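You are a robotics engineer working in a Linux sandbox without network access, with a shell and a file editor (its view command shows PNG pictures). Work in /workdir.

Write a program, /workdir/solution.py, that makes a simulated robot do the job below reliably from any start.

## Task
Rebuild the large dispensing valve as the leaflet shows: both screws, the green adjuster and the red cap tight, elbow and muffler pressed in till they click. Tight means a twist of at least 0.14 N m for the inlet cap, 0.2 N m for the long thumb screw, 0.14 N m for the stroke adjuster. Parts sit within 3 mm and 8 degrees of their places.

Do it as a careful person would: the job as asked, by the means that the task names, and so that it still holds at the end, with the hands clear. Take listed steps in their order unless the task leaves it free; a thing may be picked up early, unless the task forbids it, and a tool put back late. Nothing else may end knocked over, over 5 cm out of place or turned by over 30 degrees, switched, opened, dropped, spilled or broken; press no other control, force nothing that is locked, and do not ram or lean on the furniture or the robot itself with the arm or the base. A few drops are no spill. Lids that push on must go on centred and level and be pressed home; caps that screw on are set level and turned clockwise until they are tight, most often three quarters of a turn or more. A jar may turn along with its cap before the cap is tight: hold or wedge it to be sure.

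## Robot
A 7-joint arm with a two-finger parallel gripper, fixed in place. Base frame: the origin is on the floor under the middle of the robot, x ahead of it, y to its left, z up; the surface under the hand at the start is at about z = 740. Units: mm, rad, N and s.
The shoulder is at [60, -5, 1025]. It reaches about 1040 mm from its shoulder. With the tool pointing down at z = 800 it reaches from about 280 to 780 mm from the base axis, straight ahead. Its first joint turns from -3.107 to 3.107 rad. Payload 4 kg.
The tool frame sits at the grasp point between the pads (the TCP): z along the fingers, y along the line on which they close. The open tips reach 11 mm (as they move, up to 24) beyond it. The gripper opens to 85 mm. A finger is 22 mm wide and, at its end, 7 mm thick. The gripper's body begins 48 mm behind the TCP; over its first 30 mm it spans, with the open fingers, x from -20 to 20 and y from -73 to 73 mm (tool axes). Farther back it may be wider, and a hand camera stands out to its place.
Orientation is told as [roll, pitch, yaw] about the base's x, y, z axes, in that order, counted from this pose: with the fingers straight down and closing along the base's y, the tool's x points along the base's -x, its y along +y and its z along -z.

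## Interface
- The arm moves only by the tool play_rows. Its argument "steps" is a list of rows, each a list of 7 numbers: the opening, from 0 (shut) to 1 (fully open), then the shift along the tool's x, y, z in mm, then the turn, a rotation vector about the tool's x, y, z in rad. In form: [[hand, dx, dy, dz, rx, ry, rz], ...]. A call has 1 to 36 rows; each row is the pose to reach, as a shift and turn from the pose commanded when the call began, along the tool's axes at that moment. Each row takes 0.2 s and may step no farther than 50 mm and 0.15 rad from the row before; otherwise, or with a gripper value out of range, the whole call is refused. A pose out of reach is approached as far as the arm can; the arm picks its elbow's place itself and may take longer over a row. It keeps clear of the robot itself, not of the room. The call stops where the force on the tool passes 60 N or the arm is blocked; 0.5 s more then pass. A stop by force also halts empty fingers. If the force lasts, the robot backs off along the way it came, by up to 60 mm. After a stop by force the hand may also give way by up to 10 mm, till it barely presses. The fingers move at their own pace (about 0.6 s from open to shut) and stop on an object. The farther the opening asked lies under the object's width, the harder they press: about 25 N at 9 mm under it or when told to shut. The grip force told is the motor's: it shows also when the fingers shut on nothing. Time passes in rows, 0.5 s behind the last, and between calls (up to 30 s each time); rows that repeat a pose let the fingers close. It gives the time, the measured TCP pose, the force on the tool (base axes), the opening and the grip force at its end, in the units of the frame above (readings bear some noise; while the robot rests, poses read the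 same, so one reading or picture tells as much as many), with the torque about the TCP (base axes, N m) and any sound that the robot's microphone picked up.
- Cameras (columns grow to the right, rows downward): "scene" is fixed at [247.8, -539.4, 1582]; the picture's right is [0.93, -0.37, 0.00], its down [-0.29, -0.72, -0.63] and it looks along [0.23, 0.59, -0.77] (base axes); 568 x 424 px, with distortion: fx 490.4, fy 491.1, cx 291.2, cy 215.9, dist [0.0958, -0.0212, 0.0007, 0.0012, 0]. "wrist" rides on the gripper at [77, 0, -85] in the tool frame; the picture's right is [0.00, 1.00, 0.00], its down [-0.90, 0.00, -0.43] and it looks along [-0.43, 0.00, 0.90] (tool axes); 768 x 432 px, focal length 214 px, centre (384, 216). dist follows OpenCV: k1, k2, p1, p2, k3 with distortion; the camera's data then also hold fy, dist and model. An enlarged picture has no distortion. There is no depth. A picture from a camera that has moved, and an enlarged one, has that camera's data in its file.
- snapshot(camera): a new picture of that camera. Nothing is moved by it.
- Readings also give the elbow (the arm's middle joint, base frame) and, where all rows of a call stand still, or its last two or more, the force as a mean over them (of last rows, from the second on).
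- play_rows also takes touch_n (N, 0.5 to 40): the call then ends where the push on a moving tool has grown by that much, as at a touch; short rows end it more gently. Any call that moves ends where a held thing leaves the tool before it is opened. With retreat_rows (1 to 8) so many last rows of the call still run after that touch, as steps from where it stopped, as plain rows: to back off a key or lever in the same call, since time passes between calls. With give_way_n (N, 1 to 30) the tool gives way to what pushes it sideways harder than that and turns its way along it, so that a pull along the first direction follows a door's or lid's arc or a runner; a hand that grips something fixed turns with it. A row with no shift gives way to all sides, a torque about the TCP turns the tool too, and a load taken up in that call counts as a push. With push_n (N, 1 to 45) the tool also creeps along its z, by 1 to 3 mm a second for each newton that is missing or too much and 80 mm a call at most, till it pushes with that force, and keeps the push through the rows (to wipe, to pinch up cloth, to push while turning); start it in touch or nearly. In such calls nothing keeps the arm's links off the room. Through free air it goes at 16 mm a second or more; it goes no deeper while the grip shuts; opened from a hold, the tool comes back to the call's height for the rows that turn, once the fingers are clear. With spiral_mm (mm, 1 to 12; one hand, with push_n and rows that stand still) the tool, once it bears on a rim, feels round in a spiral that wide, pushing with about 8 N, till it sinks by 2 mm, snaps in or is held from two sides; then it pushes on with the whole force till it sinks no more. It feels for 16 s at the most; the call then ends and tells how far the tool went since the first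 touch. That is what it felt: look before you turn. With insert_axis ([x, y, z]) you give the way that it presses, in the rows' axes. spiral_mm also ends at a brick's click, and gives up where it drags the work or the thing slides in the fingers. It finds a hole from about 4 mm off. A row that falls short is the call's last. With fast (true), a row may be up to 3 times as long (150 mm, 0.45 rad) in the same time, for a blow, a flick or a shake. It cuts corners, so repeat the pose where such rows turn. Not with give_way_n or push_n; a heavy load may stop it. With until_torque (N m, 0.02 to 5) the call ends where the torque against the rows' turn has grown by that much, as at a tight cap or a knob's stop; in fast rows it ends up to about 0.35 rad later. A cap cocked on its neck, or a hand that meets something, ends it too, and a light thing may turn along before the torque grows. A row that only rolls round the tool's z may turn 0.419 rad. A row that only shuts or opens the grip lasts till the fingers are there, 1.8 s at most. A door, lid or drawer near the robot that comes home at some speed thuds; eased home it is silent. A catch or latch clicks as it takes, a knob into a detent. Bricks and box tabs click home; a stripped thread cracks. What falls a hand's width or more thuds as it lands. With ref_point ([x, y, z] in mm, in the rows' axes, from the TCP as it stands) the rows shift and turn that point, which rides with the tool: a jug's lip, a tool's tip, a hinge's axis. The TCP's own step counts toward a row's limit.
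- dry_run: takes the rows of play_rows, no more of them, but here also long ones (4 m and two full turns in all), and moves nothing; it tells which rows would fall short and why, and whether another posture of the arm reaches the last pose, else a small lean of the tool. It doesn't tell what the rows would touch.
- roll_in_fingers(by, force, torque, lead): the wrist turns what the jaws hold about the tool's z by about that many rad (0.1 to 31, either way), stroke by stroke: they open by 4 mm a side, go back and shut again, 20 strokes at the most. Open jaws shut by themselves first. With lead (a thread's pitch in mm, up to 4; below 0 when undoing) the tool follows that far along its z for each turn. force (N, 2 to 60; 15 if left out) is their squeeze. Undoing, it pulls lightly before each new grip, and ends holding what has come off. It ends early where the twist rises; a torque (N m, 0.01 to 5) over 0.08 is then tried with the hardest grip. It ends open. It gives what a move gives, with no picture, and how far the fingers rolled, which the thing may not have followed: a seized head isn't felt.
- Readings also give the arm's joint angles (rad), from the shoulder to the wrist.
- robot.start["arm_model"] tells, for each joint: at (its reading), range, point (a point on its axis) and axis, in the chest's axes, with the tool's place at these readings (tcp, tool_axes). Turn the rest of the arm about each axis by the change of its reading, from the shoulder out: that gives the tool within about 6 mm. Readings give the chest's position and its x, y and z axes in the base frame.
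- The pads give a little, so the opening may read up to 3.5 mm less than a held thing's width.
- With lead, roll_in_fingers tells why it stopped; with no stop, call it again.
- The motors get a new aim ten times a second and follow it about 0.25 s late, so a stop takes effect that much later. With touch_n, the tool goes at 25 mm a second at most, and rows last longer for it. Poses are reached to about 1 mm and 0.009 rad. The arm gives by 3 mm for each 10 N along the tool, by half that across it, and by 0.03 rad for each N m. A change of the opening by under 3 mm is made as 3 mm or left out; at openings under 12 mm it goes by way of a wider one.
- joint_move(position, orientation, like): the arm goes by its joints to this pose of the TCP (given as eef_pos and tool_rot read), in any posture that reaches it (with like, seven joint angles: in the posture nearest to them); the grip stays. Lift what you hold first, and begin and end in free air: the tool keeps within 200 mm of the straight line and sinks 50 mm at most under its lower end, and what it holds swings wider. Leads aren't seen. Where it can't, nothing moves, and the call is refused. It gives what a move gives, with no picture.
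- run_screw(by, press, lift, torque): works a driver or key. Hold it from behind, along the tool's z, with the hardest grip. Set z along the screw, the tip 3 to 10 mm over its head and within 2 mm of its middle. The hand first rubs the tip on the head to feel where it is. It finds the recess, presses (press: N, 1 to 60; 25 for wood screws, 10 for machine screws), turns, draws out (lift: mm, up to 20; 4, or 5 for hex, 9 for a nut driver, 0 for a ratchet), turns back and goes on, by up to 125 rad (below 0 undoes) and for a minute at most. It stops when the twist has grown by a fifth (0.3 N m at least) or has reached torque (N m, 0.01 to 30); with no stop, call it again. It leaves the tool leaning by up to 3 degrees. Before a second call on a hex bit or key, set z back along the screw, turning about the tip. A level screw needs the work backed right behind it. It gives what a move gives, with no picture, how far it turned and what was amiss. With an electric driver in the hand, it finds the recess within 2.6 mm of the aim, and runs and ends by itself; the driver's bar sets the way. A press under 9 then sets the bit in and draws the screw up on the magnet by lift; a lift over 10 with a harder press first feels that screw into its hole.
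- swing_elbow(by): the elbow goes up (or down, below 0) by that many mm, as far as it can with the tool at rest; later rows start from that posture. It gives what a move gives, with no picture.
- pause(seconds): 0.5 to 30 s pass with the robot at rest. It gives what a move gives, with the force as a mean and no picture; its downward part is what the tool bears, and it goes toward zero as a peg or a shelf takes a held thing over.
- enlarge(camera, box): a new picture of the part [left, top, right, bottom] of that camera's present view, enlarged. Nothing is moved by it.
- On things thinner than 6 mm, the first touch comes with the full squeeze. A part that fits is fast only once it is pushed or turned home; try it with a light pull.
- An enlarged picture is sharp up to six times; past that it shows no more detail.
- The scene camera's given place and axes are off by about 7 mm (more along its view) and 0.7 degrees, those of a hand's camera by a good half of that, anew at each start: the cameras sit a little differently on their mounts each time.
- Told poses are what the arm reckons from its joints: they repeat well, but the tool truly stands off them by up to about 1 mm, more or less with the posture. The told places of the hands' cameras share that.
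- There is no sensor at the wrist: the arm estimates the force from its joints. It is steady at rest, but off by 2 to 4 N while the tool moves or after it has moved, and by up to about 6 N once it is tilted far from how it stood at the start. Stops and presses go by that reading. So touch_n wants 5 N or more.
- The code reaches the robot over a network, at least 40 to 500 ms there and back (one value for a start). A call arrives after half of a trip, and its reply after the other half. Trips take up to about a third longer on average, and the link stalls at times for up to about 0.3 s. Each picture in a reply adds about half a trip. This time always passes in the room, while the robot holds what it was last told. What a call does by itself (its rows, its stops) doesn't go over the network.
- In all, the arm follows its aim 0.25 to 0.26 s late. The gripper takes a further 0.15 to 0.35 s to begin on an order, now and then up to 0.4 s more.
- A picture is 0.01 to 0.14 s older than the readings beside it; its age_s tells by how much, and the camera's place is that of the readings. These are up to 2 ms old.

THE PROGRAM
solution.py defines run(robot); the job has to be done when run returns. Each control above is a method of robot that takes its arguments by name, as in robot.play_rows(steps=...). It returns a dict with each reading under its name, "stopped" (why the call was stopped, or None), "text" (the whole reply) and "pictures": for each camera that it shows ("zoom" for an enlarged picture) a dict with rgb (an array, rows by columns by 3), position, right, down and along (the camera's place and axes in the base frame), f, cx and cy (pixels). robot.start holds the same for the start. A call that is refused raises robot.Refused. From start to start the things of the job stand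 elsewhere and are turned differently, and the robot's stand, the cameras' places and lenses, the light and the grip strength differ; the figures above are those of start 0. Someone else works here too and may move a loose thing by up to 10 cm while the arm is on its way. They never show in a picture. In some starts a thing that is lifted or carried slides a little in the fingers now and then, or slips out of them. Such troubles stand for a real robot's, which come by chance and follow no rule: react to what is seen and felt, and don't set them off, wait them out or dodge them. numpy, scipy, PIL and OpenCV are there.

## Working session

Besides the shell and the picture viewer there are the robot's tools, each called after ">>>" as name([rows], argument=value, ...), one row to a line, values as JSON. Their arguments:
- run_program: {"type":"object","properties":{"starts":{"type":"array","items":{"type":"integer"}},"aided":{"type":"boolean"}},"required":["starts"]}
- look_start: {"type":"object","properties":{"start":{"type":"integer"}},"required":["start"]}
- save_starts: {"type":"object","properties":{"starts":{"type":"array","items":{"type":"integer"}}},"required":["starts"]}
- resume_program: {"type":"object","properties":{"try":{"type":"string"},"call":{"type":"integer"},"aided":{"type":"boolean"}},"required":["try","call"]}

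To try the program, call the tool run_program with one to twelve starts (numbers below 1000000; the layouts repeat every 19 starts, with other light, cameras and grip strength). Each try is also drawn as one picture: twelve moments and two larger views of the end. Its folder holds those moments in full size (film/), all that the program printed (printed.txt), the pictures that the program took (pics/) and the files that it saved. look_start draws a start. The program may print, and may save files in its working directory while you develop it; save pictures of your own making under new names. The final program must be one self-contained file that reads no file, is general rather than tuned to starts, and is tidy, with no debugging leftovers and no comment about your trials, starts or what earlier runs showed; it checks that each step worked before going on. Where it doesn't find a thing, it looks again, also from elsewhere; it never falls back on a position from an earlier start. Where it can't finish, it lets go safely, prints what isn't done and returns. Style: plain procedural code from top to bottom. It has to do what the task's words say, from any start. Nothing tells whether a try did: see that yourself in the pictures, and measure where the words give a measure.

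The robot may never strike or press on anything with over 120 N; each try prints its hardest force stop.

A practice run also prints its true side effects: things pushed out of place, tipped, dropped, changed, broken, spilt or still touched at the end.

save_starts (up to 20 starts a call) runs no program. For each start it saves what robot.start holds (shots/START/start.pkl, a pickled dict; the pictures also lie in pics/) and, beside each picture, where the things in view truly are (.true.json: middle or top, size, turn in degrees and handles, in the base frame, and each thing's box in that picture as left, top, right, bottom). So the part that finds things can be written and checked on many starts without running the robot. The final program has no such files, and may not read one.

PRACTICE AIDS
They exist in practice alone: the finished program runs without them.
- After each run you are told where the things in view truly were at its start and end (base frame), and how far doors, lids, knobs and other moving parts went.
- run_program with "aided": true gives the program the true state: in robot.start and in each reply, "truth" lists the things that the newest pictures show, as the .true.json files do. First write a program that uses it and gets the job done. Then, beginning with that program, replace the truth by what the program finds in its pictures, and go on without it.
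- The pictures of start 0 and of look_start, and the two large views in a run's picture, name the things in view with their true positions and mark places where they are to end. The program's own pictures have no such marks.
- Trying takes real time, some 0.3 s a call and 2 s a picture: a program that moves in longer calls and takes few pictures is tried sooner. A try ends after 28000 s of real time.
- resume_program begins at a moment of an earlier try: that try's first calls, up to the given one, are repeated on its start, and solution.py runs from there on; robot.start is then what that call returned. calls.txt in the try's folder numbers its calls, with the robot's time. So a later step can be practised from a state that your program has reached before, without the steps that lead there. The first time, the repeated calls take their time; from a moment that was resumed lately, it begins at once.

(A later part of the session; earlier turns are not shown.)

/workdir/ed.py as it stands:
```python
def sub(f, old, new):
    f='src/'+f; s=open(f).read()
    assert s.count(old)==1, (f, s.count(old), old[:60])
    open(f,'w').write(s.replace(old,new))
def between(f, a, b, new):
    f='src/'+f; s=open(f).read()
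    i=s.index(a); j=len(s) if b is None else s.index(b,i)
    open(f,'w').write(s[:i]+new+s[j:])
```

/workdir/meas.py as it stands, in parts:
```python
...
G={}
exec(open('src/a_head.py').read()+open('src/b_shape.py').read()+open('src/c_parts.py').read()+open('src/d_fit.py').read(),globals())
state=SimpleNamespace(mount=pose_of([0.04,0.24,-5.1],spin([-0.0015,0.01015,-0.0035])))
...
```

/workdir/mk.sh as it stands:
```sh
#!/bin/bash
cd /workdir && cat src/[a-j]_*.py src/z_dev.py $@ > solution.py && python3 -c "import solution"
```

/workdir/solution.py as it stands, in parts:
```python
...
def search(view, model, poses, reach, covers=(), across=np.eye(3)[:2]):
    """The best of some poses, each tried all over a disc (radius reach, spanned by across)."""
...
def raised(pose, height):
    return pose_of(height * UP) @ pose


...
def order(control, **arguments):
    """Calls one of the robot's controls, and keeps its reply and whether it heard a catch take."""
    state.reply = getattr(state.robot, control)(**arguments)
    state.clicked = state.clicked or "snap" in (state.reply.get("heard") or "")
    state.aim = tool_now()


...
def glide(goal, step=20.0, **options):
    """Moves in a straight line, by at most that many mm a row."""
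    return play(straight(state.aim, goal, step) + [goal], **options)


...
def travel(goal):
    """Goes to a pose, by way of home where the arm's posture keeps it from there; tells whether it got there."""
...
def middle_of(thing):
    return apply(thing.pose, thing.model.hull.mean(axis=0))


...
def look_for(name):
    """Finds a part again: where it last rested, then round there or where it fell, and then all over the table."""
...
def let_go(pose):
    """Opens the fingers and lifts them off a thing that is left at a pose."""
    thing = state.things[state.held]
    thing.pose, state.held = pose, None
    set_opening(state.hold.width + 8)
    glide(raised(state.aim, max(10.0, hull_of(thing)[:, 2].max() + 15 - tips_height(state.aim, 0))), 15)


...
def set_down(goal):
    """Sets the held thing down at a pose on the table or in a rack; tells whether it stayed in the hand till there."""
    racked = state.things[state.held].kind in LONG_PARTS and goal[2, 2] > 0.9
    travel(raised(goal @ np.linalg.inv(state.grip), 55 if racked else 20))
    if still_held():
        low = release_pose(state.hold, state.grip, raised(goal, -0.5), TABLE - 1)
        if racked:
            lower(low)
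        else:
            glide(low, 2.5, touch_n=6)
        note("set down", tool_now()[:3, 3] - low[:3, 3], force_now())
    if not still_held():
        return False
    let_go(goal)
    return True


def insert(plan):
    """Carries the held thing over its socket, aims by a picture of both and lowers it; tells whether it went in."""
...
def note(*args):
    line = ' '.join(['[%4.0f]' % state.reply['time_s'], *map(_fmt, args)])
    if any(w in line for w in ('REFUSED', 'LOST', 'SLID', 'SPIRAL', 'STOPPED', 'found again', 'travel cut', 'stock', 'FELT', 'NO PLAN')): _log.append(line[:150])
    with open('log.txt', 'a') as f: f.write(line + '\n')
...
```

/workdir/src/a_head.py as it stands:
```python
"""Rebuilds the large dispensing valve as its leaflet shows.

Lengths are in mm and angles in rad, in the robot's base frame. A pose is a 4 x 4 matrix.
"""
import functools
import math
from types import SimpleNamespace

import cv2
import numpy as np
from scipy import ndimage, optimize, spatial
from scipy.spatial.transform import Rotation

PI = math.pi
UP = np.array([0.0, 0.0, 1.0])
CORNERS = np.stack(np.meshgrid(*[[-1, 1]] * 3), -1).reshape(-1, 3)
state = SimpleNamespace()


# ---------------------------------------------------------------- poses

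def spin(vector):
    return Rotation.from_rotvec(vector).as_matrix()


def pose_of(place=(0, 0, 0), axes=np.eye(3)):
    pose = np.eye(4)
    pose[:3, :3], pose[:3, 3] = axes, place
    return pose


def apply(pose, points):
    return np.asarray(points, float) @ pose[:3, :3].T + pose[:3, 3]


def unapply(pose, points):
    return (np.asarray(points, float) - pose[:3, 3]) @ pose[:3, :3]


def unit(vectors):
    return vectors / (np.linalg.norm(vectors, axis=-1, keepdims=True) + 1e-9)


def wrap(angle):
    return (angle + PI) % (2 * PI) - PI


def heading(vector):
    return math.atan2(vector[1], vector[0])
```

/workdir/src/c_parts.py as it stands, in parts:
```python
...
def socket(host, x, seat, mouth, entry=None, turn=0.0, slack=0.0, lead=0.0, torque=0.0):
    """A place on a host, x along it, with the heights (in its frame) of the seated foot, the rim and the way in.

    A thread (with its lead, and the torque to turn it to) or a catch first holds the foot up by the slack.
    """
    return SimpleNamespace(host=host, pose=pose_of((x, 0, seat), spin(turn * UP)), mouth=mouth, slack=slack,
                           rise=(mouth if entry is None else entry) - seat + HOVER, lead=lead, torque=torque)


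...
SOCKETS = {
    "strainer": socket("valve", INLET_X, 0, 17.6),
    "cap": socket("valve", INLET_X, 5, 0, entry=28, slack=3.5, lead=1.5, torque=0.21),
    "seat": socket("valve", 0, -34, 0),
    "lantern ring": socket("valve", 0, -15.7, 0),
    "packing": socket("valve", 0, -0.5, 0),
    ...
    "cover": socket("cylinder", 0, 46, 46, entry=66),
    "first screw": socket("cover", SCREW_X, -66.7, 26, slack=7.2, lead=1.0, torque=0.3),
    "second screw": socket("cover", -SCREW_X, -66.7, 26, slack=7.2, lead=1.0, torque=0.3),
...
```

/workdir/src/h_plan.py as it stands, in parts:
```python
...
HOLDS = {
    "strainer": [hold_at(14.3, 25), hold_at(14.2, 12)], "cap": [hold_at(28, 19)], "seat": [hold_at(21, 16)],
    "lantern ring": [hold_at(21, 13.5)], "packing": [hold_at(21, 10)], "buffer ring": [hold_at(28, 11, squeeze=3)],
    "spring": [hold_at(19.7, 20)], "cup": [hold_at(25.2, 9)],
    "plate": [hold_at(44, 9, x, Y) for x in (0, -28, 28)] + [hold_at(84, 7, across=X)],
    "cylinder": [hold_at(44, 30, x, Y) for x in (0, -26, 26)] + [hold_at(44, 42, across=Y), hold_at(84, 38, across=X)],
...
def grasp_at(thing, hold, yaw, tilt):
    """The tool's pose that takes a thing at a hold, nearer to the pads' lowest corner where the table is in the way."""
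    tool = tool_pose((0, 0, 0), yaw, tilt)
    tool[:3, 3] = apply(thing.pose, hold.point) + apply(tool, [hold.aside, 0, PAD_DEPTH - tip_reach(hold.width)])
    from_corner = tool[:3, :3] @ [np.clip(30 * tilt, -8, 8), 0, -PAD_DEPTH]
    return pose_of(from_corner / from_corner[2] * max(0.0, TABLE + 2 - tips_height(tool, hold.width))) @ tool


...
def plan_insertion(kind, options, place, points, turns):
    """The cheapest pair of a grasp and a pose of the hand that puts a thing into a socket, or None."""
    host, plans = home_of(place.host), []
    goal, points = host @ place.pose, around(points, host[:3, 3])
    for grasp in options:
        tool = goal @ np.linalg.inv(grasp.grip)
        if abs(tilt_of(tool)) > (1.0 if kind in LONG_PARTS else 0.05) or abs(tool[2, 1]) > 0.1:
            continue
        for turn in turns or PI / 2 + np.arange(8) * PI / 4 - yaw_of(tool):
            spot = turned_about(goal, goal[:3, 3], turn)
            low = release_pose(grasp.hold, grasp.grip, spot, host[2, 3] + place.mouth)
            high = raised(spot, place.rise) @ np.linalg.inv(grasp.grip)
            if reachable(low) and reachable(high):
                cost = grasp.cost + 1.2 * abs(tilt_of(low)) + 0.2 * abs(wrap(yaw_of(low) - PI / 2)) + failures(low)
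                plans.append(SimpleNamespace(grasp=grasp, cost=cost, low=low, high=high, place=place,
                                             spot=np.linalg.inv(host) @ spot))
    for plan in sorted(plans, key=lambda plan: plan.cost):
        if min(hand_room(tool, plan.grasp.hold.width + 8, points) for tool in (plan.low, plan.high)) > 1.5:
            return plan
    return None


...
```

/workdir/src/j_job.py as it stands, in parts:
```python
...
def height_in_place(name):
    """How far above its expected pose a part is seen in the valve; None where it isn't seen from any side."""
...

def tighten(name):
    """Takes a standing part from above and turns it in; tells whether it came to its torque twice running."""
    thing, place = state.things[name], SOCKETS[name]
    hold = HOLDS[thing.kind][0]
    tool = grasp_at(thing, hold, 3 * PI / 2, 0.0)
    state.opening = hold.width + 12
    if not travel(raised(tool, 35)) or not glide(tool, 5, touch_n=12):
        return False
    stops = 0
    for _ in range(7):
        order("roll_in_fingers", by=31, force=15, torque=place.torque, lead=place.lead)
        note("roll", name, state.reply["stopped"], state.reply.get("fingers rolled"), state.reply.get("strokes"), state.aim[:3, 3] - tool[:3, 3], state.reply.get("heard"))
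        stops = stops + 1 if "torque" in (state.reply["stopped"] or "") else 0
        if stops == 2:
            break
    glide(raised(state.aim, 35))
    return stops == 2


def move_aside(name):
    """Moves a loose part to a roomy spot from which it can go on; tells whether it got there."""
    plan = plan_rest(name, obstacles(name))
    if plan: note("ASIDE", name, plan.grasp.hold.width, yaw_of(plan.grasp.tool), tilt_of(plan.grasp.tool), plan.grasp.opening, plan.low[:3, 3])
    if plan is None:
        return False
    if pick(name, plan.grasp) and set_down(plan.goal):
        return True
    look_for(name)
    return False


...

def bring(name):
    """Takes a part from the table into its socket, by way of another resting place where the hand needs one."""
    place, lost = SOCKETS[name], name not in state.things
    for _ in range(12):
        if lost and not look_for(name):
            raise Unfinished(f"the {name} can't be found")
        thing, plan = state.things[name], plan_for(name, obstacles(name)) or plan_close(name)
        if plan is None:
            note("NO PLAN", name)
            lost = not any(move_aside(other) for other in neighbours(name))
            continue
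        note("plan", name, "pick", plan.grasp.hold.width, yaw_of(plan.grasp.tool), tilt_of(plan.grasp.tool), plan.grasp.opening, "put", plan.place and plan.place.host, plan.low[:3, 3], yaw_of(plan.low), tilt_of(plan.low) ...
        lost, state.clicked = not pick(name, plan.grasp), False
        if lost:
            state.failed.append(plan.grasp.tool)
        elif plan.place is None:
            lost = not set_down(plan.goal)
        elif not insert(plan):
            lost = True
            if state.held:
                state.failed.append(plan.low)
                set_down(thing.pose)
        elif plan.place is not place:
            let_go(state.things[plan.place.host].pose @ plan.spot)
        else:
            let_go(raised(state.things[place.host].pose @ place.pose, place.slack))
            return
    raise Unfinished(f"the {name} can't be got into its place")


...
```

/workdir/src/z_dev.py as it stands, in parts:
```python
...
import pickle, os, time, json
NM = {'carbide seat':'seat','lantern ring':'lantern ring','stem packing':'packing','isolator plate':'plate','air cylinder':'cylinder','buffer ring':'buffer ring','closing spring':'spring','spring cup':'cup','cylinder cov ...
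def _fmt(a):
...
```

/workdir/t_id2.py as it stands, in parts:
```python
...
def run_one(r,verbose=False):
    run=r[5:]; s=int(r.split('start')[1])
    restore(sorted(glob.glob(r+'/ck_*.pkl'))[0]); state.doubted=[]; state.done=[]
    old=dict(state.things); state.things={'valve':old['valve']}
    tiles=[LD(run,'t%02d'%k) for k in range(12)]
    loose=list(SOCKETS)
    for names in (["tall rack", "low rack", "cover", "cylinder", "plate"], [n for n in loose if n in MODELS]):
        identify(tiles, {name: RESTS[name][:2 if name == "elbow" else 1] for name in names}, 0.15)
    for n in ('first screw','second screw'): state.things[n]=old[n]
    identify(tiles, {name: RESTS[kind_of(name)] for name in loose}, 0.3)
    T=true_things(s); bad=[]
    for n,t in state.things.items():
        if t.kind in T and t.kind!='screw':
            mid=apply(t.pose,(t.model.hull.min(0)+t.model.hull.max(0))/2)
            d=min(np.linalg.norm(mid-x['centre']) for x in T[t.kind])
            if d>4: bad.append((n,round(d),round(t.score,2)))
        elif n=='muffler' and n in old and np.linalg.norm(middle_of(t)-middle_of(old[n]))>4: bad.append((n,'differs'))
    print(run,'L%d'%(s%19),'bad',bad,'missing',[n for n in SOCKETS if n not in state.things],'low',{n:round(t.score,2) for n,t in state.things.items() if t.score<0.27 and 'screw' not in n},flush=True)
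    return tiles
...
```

View /workdir/runs/027_start76/film.png

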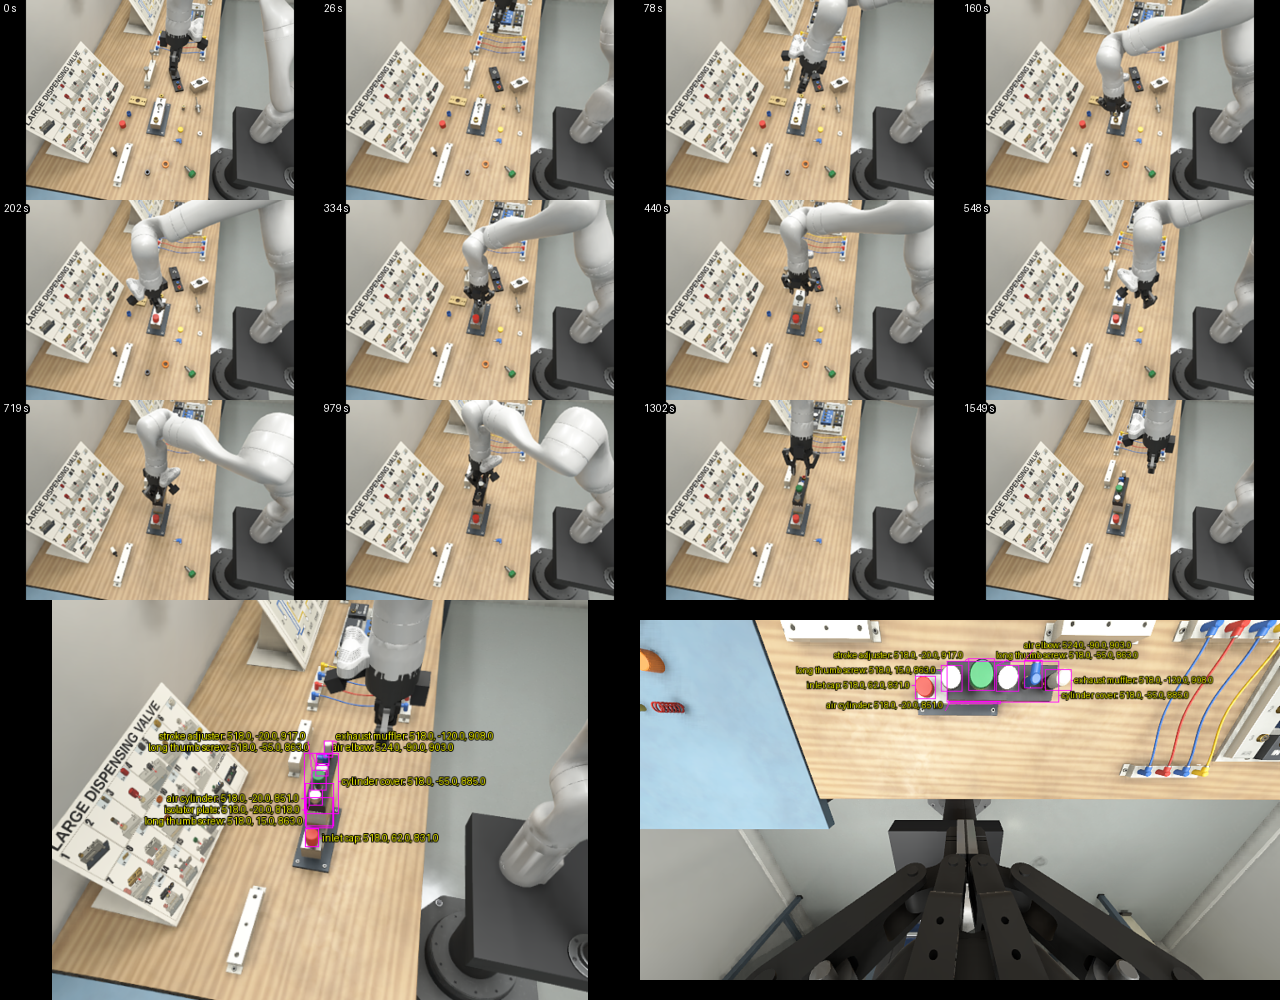

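```bash
cd /workdir && for s in 76 78 80 81 82 83 84; do echo -n "$s: "; grep -h "\] roll" runs/027_start$s/log.txt | sed -E 's/^\[ *[0-9]+\] roll //; s/the twist at the wrist rose to the torque asked for/T/; s/ \[.*//; s/first screw/s1/; s/second screw/s2/; s/adjuster/ad/; s/ None//' | tr '\n' '|'; echo; done; grep -n "roll_in" runs/027_start82/calls.txt | head -8; sed -n 1,5p runs/027_start82/calls.txt; grep -rh "strokes" runs/01[2-4]*/log.txt runs/01[2-4]*/printed.txt 2>/dev/null | head -5 | cut -c1-900
```

```text
76: cap 17.63 6|cap T 1.24 3|cap T 0.02 2|s1 17.80 6|s1 12.57 5|s1 T 7.64 6|s1 T 0.02 2|s2 17.98 6|s2 12.57 5|s2 T 7.52 6|s2 T 0.02 2|ad 17.98 6|ad T 6.95 5|ad T 0.02 2|
78: cap 17.63 6|cap T 3.16 4|cap T 0.02 2|s1 17.80 6|s1 12.57 5|s1 T 7.61 6|s1 T 0.37 2|s2 17.98 6|s2 12.57 5|s2 8.38 6|s2 T 0.38 2|s2 T 2.67 6|ad 17.98 6|ad T 6.96 5|ad T 0.04 2|
80: cap 16.93 6|cap T 1.66 3|cap T 0.02 2|s1 17.10 6|s1 15.53 6|s1 T 5.85 5|s1 10.65 4|s1 T 0.04 2|s1 T 6.32 6|s2 17.10 6|s2 15.88 6|s2 T 5.27 4|s2 T 0.00 2|ad 17.10 6|ad T 7.68 5|ad T 0.02 2|
81: cap 17.63 6|cap T 3.16 4|cap T 0.00 2|s1 17.80 6|s1 12.57 5|s1 T 8.05 5|s1 it turns too hard, or the strokes slip, at about 0.28 N m 6.91 7|s1 T 4.80 5|s1 T 1.97 4|s2 17.98 6|s2 15.71 6|s2 T 4.26 5|s2 T 8.73 6|ad 17.98 6|ad T 6.96 5|ad T 0.00 2|
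82: cap 17.45 6|cap T 1.24 3|cap T 0.00 2|s1 17.63 6|s1 12.57 5|s1 T 8.05 5|s1 T 6.11 7|s2 17.98 6|s2 12.57 5|s2 T 7.85 6|s2 T 0.93 2|ad 17.80 6|ad T 6.96 5|ad T 0.04 2|
83: cap 17.63 6|cap T 1.24 3|cap T 0.02 2|s1 17.80 6|s1 15.71 6|s1 T 4.47 4|s1 9.70 6|s1 T 0.02 2|s1 T 0.38 2|s2 17.98 6|s2 15.71 6|s2 T 4.26 5|s2 T 0.04 2|ad 17.98 6|ad T 6.96 5|ad T 0.00 2|
84: cap 17.63 6|cap T 1.24 3|cap T 0.04 2|s1 17.80 6|s1 15.71 6|s1 T 4.28 5|s1 T 0.00 2|s2 17.98 6|s2 15.71 6|s2 T 4.28 5|s2 T 0.02 2|ad 17.98 6|ad T 6.96 5|ad T 0.02 2|
85:85 280.6 s roll_in_fingers
86:86 304.7 s roll_in_fingers
87:87 316.2 s roll_in_fingers
350:350 889.6 s roll_in_fingers
351:351 949.4 s roll_in_fingers
352:352 1004.0 s roll_in_fingers
353:353 1066.0 s roll_in_fingers
390:390 1200.2 s roll_in_fingers
1 7.3 s joint_move
2 10.4 s play_rows
3 10.7 s enlarge
4 11.0 s enlarge
5 13.9 s play_rows
[  469] {'stopped': None, 'time_s': 468.6, 'eef_pos': [517.5, 15.7, 938.3], 'tool_rot': [-0.014, -0.005, -0.522], 'contact_force': [1.2, -0.8, -0.2], 'mean force': [1.2, -1.0, -0.24], 'ft_torque': [-0.05, -0.02, -0.16], 'gripper_width': 38.1, 'finger_force': 0.0, 'joint angles': [0.766, 0.71, 1.234, 1.658, -0.682, 1.279, -3.065], 'fingers rolled': 14.661, 'strokes': 6}
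[  528] {'stopped': None, 'time_s': 528.1, 'eef_pos': [517.8, 15.8, 936.3], 'tool_rot': [-0.007, -0.007, -0.525], 'contact_force': [0.9, -0.5, -0.5], 'mean force': [0.85, -0.56, -0.37], 'ft_torque': [-0.01, 0.15, -0.09], 'gripper_width': 38.1, 'finger_force': 0.0, 'joint angles': [0.763, 0.709, 1.23, 1.665, -0.688, 1.271, -3.063], 'fingers rolled': 12.566, 'strokes': 5}
[  598] {'stopped': None, 'time_s': 597.6, 'eef_pos': [517.9, 15.8, 935.2], 'tool_rot': [-0.004, 0.017, 1.279], 'contact_force': [-0.2, -1.1, -1.1], 'mean force': [-0.11, -1.05, -1.29], 'ft_torque': [0.15, -0.05, -0.18], 'gripper_width': 38.1, 'finger_force': 0.1, 'joint angles': [0.417, 0.492, 0.559, 1.651, -0.269, 1.079, -1.648], 'fingers rolled': 11.519, 'strokes': 6}
[  609] {'stopped': 'the twist at the wrist rose to the torque asked for', 'time_s': 609.3, 'eef_pos': [518.0, 15.9, 935.3], 'tool_rot': [-0.009, 0.014, 1.112], 'contact_force': [0.7, -0.9, -1.4], 'mean force': [0.62, -1.04, -1.38], 'ft_torque': [0.05, 0.12, 0.0], 'gripper_width': 38.1, 'finger_force': 0.0, 'joint angles': [0.445, 0.499, 0.6, 1.653, -0.291, 1.082, -1.794], 'fingers rolled': 0.035, 'strokes': 2}
[  700] {'stopped': None, 'time_s': 699.8, 'eef_pos': [517.3, -54.1, 938.4], 'tool_rot': [-0.006, -0.014, -0.696], 'contact_force': [0.4, -0.2, -0.7], 'mean force': [0.63, -0.17, -0.74], 'ft_torque': [0.01, 0.13, -0.14], 'gripper_width': 37.5, 'finger_force': 0.0, 'joint angles': [0.623, 0.723, 1.262, 1.662, -0.709, 1.283, -3.067], 'fingers rolled': 14.835, 'strokes': 6}
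```

```bash
cd /workdir && grep -v "checkpoint\|truth\|\] roll" runs/027_start82/log.txt | sed -n '/plan seat/,/plan lantern/p;/plan elbow/,$p' | cut -c1-230
```

```text
[ 319] plan seat pick 21 -2.83 0.00 45 put valve [468.46, 79.61, 838.82] 1.57 -0.00
[ 325] refit seat [0.55, 0.43] moved [-0.12, 0.26, 0.0]
[ 331] closed seat -0.10 off [-0.29, -0.32, -0.1] [0.2, -0.9, 0.1]
[ 332] lifted [-0.9, -1.4, 0.4]
[ 336] travel cut stopped in row 15: the held thing left the tool; the commanded pose is now the measured one (45.92004305799218, 0.48876681033985236) [0.53, 0.55, 0.45, 1.75, -0.3, 0.91, -1.03] <[468.45, 79.99, 860.22] [-2.225, 2
eef_pos: [501.8, 104.6, 880.0]
tool_rot: [-0.003, -0.004, 2.065]
contact_force: [-0.7, -0.6, 0.6]
ft_torque: [0.07, -0.22, -0.04]
gripper_width: 10.8
finger_force: 0.0
joint angles: [0.532, 0.546, 0.452, 1.749, -0.297, 0.913, -1.033]
elbow: [252.9, 107.1, 1383.1]
joints allow a turn about the tool's z of: [2.793, -5.411]
chest position: [0.0, -0.1, 1024.7]
chest axes: [[1.0, 0.0, 0.0], [0.0, 1.0, 0.0], [0.0, 0.0, 1.0]]
heard: thud
stopped in row 15: the held thing left the tool; the commanded pose is now the measured one
[ 336] LOST seat 10.80 stopped in row 15: the held thing left the tool; the commanded pose is now the measured one thud
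[ 340] refit seat [0.006, 0.006] moved [-3.18, 5.19, -0.0]
[ 343] found again seat <[548.26, 8.39, 750.5] [0.3699, 1.539, -0.3699]> 0.40
[ 343] plan seat pick 21 -3.61 0.00 45 put None [688.54, -262.71, 768.8] 0.40 -0.00
[ 351] refit seat [0.54] moved [0.37, 0.46, 0.0]
[ 357] closed seat -0.10 off [0.156, -0.009, 0.001] [-0.9, 0.0, 0.9]
[ 358] lifted [-2.5, -1.8, -1.0]
[ 368] set down [0.07, -0.01, 0.5] [-1.3, -1.2, 0.4]
[ 371] plan seat pick 21 -2.74 0.00 45 put None [692.29, -253.54, 768.8] -4.32 -0.00
[ 379] refit seat [0.52] moved [1.88, -0.87, 0.0]
[ 385] closed seat -0.10 off [-0.42, -0.21, 0.0] [-1.8, -0.9, 1.7]
[ 386] lifted [-2.0, -0.5, -0.1]
[ 390] travel cut stopped in row 14: the held thing left the tool; the commanded pose is now the measured one (42.40259360504588, 0.08220009739303183) [-0.25, 1.12, 0.46, 0.72, -0.42, 1.36, -0.53] <[692.08, -253.12, 788.8] [-2.618
eef_pos: [691.7, -253.4, 831.2]
tool_rot: [-0.004, -0.002, 2.054]
contact_force: [-2.4, -0.6, 1.6]
ft_torque: [-0.03, -0.44, -0.08]
gripper_width: 10.8
finger_force: 0.0
joint angles: [-0.246, 1.115, 0.459, 0.724, -0.422, 1.365, -0.534]
elbow: [426.1, -98.0, 1207.1]
joints allow a turn about the tool's z of: [2.618, -3.84]
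chest position: [0.0, -0.1, 1024.7]
chest axes: [[1.0, 0.0, 0.0], [0.0, 1.0, 0.0], [0.0, 0.0, 1.0]]
stopped in row 14: the held thing left the tool; the commanded pose is now the measured one
[ 390] LOST seat 10.80 stopped in row 14: the held thing left the tool; the commanded pose is now the measured one None
[ 394] refit seat [0.016] moved [8.01, 8.28, 0.0]
[ 396] found again seat <[774.02, -346.4, 740.0] [-0.0, -0.0, -0.0]> 0.50
[ 396] plan seat pick 21 -3.46 0.35 45 put None [689.19, -257.62, 773.19] -3.53 0.35
[ 401] refit seat [0.55, 0.49] moved [0.06, 0.59, 0.0]
[ 406] closed seat -0.10 off [0.29, 0.07, -0.59] [-1.4, -1.1, 0.4]
[ 407] lifted [-1.6, -1.3, -1.0]
[ 412] set down [0.08, -0.86, 0.8] [-1.3, -0.6, 1.2]
[ 415] plan seat pick 21 -3.46 0.00 45 put valve [468.46, 79.61, 838.82] -4.71 -0.00
[ 418] refit seat [0.53, 0.42] moved [0.14, -0.46, 0.0]
[ 423] closed seat -0.10 off [0.56, 0.36, 0.4] [-1.1, -0.7, 0.0]
[ 424] lifted [-1.6, -1.6, 0.3]
[ 428] grip seat [0.57, 0.57] [-0.02, 0.73, 0.56, -0.0] [-0.03, 0.73, 0.56, -0.0] 
[ 432] host 0.54 [0.055, -0.053, 0.002] aim error [-0.24, -0.11, -0.17]
[ 434] lowered seat short -0.68 off [0.06, 0.29] [-4.5, 0.8, -0.1] None
[ 437] plan lantern ring pick 21 -2.51 0.00 45 put valve [468.46, 79.61, 838.82] -4.71 -0.00
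[1527] plan elbow pick 25.40 -2.44 0.00 49.40 put None [376.49, 325.36, 766.07] -3.11 0.00
[1536] refit elbow [0.5] moved [-2.71, 3.52, -0.0]
[1542] closed elbow 0.20 off [-0.8, -0.29, 0.23] [-1.5, -1.9, 0.7]
[1543] lifted [-0.4, -0.2, -0.2]
[1544] travel cut stopped in row 4: the held thing left the tool; the commanded pose is now the measured one (81.7416532766326, 0.40515963178478626) [1.05, 0.66, 0.21, 1.67, -0.19, 0.82, -0.31] <[375.7, 325.2, 786.3] [-3.1341, -0.
eef_pos: [357.3, 390.0, 832.6]
tool_rot: [-0.009, 0.002, -2.702]
contact_force: [-1.6, -0.5, 0.1]
ft_torque: [0.04, -0.23, 0.11]
gripper_width: 15.7
finger_force: 0.1
joint angles: [1.047, 0.665, 0.213, 1.667, -0.188, 0.824, -0.312]
elbow: [194.9, 223.1, 1355.1]
joints allow a turn about the tool's z of: [3.491, -4.363]
chest position: [0.0, -0.1, 1024.7]
chest axes: [[1.0, 0.0, 0.0], [0.0, 1.0, 0.0], [0.0, 0.0, 1.0]]
stopped in row 4: the held thing left the tool; the commanded pose is now the measured one
[1544] LOST elbow 15.70 stopped in row 4: the held thing left the tool; the commanded pose is now the measured one None
[1548] refit elbow [0.011] moved [-0.37, 13.77, -0.0]
[1551] found again elbow <[279.22, 438.54, 746.5] [1.169, 1.2698, 1.2698]> 0.36
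[1551] plan elbow pick 25.40 0.08 0.80 49.40 put tall rack [561.56, -171.09, 812.99] 1.57 -0.77
[1560] refit elbow [0.58] moved [-0.048, -0.074, 0.0]
[1565] closed elbow 0.20 off [0.2, 0.36, -0.06] [-0.7, -0.9, 0.7]
[1567] lifted [-1.6, -1.2, 0.3]
[1578] grip elbow [0.5, 0.5] [0.26, -0.04, -0.3, 0.0] [0.26, -0.04, -0.3, -0.0] 
[1582] host 0.79 [-0.002, 0.014, -0.006] aim error [0.16, 0.21, 0.18]
[1585] lowered elbow short 0.38 off [0.36, 0.31] [-1.9, -0.1, 1.2] None
[1588] plan elbow pick 25.40 -1.57 0.00 49.40 put cover [474.5, 9.6, 932.3] 1.57 0.00
[1596] refit elbow [0.51] moved [0.62, -0.17, -0.0]
[1601] closed elbow 0.20 off [0.11, -0.22, 0.33] [-3.3, -0.3, 1.4]
[1602] lifted [-1.4, -0.1, -0.2]
[1610] grip elbow [0.46, 0.47] [0.03, 0.27, 0.21, -0.0] [0.02, 0.25, 0.19, -0.01] 
[1614] host 0.60 [0.25, 0.11, -0.0] aim error [0.3, 0.54, -0.22]
[1617] lowered elbow short -0.52 off [0.2, 0.14] [-2.6, 0.1, 2.3] None
[1621] check elbow e 0.57 c 0.97 off [0.64, -0.42, 0.44] -0.00
[1632] press elbow [0.0, 0.39, -1.24] [-1.6, -0.4, 0.5] stopped in row 16: the force on the tool changed by as much as was asked; the commanded pose now lies on the row's line, as far along as the tool got snap
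[1634] check elbow e 0.53 c 0.98 off [-0.02, -0.32, 0.17] -0.00
[1634] plan muffler pick 17.10 -2.80 0.00 41.10 put None [366.1, 358.55, 767.28] -1.47 -0.00
[1644] refit muffler [0.58] moved [-0.38, -0.1, -0.0]
[1649] closed muffler -0.70 off [-0.28, 0.35, 0.22] [-1.8, -1.1, 0.4]
[1651] lifted [-2.0, -1.8, -0.4]
[1657] set down [0.38, 0.49, 0.4] [-1.5, -1.0, 1.3]
[1660] plan muffler pick 17.10 -4.62 -0.65 41.10 put cover [454.61, -34.0, 929.07] -2.36 0.92
[1668] refit muffler [0.44] moved [0.65, -0.59, -0.0]
[1673] closed muffler -0.40 off [-0.17, 0.72, 0.1] [-2.2, 1.3, 0.6]
[1674] lifted [-0.4, 0.4, -0.6]
[1683] grip muffler [0.56, 0.56] [-0.37, -0.41, -0.18, -0.0] [-0.38, -0.42, -0.18, -0.01] 
[1687] host 0.69 [-0.01, -0.038, 0.001] aim error [0.36, 0.36, 0.07]
[1690] lowered muffler short 0.67 off [0.063, 0.16] [-1.5, -0.9, 4.2] None
[1700] check muffler e 0.75 c 0.86 off [0.69, 0.08, 0.08] 0.00
[1710] press muffler [0.57, -0.01, -1.24] [-2.2, 0.2, 1.2] stopped in row 16: the force on the tool changed by as much as was asked; the commanded pose now lies on the row's line, as far along as the tool got snap
[1712] check muffler e 0.75 c 0.82 off [0.064, -0.111, 0.084] 0.00
```

```bash
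cd /workdir && python3 - <<'EOF'
from ed import *
sub('a_head.py','import math\n','import math\nimport re\n')
s=open('src/c_parts.py').read()
s=s.replace('torque=0.21','torque=0.14').replace('torque=0.3','torque=0.2').replace('and the torque to turn it to)','and the torque that makes it tight)')
open('src/c_parts.py','w').write(s)
between('j_job.py','def tighten(name):','def move_aside(','''def twist_reached(asked):
    """The torque at which the last roll ended: the one asked for, or the one at which the fingers slipped."""
    reason = state.reply["stopped"] or ""
    told = re.search(r"([0-9.]+) N m", reason)
    return float(told[1]) if told else asked if "torque" in reason else 0.0


def tighten(name):
    """Takes a standing part from above and turns it in; tells whether it has twice borne more than its torque."""
    thing, place = state.things[name], SOCKETS[name]
    hold, asked = HOLDS[thing.kind][0], 1.5 * place.torque
    tool = grasp_at(thing, hold, 3 * PI / 2, 0.0)
    state.opening = hold.width + 12
    if not travel(raised(tool, 35)) or not glide(tool, 5, touch_n=12):
        return False
    to_go, proofs = 2 * PI * place.slack / place.lead, 0
    for _ in range(7):
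        order("roll_in_fingers", by=31, force=40 if proofs or to_go < -PI else 15, torque=asked, lead=place.lead)
        note("roll", name, state.reply["stopped"], state.reply.get("fingers rolled"), state.reply.get("strokes"), state.aim[:3, 3] - tool[:3, 3], state.reply.get("heard"))
        to_go -= state.reply["fingers rolled"]
        proofs += twist_reached(asked) > 1.1 * place.torque
        if proofs == 2:
            break
    glide(raised(state.aim, 35))
    return proofs == 2


''')
sub('j_job.py','''    """Takes a part from the table into its socket, by way of another resting place where the hand needs one."""''','''    """Takes a part into its socket, by way of another resting place where the hand needs one.

    Tells whether it was felt to go in; if not, it has slipped from the fingers right over the socket.
    """''')
sub('j_job.py','''        elif not insert(plan):
            lost = True
            if state.held:
                state.failed.append(plan.low)
                set_down(thing.pose)
        elif plan.place is not place:
            let_go(state.things[plan.place.host].pose @ plan.spot)
        else:
            let_go(raised(state.things[place.host].pose @ place.pose, place.slack))
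            return
''','''        elif insert(plan):
            let_go(goal)
            if plan.place is place:
                return True
        elif state.held:
            state.failed.append(plan.low)
            lost = not set_down(thing.pose)
        elif plan.place is place and np.linalg.norm((state.fell_at - plan.low[:3, 3])[:2]) < 12:
            thing.pose = goal
            return False
        else:
            lost = True
''')
sub('j_job.py','''        lost, state.clicked = not pick''','''        lost, state.clicked = not pick''')
sub('j_job.py','''        bring(name)
        thing = state.things[name]
        # The seat lies too deep to show, but the lantern ring only goes home over a seat that is home.
        height = 0.0 if name == "seat" else height_in_place(name)
        if height is not None:
            return height
        state.doubted.append((thing.kind, middle_of(thing)))
        if not look_for(name):
            print(f"The {name} doesn't show in its place, but it was felt to go in and lies nowhere else.")
''','''        felt = bring(name)
        thing = state.things[name]
        # The seat lies too deep to show, but the lantern ring only goes home over a seat that is home.
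        height = height_in_place(name) if name != "seat" else 0.0 if felt else None
        if height is not None:
            return height
        state.doubted.append((thing.kind, middle_of(thing)))
        if not look_for(name):
            if not felt and name != "seat":
                break
            print(f"The {name} doesn't show in its place, but it was let down there and lies nowhere else.")
''')
# the plan carries the pose in which the part is left
sub('h_plan.py','''                plans.append(SimpleNamespace(grasp=grasp, cost=cost, low=low, high=high, place=place,
                                             spot=np.linalg.inv(host) @ spot))''','''                plans.append(SimpleNamespace(grasp=grasp, cost=cost, low=low, high=high, place=place,
                                             goal=raised(spot, place.slack), spot=np.linalg.inv(host) @ spot))''')
s=open('src/j_job.py').read()
s=s.replace('let_go(goal)','let_go(plan.goal)').replace('thing.pose = goal','thing.pose = plan.goal')
open('src/j_job.py','w').write(s)
EOF
./mk.sh; sed -n '/^def bring/,/^def stands_proud/p' solution.py
```

```text
def bring(name):
    """Takes a part into its socket, by way of another resting place where the hand needs one.

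    Tells whether it was felt to go in; if not, it has slipped from the fingers right over the socket.
    """
    place, lost = SOCKETS[name], name not in state.things
    for _ in range(12):
        if lost and not look_for(name):
            raise Unfinished(f"the {name} can't be found")
        thing, plan = state.things[name], plan_for(name, obstacles(name)) or plan_close(name)
        if plan is None:
            note("NO PLAN", name)
            lost = not any(move_aside(other) for other in neighbours(name))
            continue
        note("plan", name, "pick", plan.grasp.hold.width, yaw_of(plan.grasp.tool), tilt_of(plan.grasp.tool), plan.grasp.opening, "put", plan.place and plan.place.host, plan.low[:3, 3], yaw_of(plan.low), tilt_of(plan.low))
        lost, state.clicked = not pick(name, plan.grasp), False
        if lost:
            state.failed.append(plan.grasp.tool)
        elif plan.place is None:
            lost = not set_down(plan.goal)
        elif insert(plan):
            let_go(plan.goal)
            if plan.place is place:
                return True
        elif state.held:
            state.failed.append(plan.low)
            lost = not set_down(thing.pose)
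        elif plan.place is place and np.linalg.norm((state.fell_at - plan.low[:3, 3])[:2]) < 12:
            thing.pose = plan.goal
            return False
        else:
            lost = True
    raise Unfinished(f"the {name} can't be got into its place")


def put_in(name):
    """Brings a part into its socket, anew if it has fallen out; gives the height by which it is seen to stand proud."""
    state.failed = []
    for _ in range(3):
        felt = bring(name)
        thing = state.things[name]
        # The seat lies too deep to show, but the lantern ring only goes home over a seat that is home.
        height = height_in_place(name) if name != "seat" else 0.0 if felt else None
        if height is not None:
            return height
        state.doubted.append((thing.kind, middle_of(thing)))
        if not look_for(name):
            if not felt and name != "seat":
                break
            print(f"The {name} doesn't show in its place, but it was let down there and lies nowhere else.")
            state.things[name] = thing
            return 0.0
    raise Unfinished(f"the {name} doesn't stay in its place")


def stands_proud(name):
```

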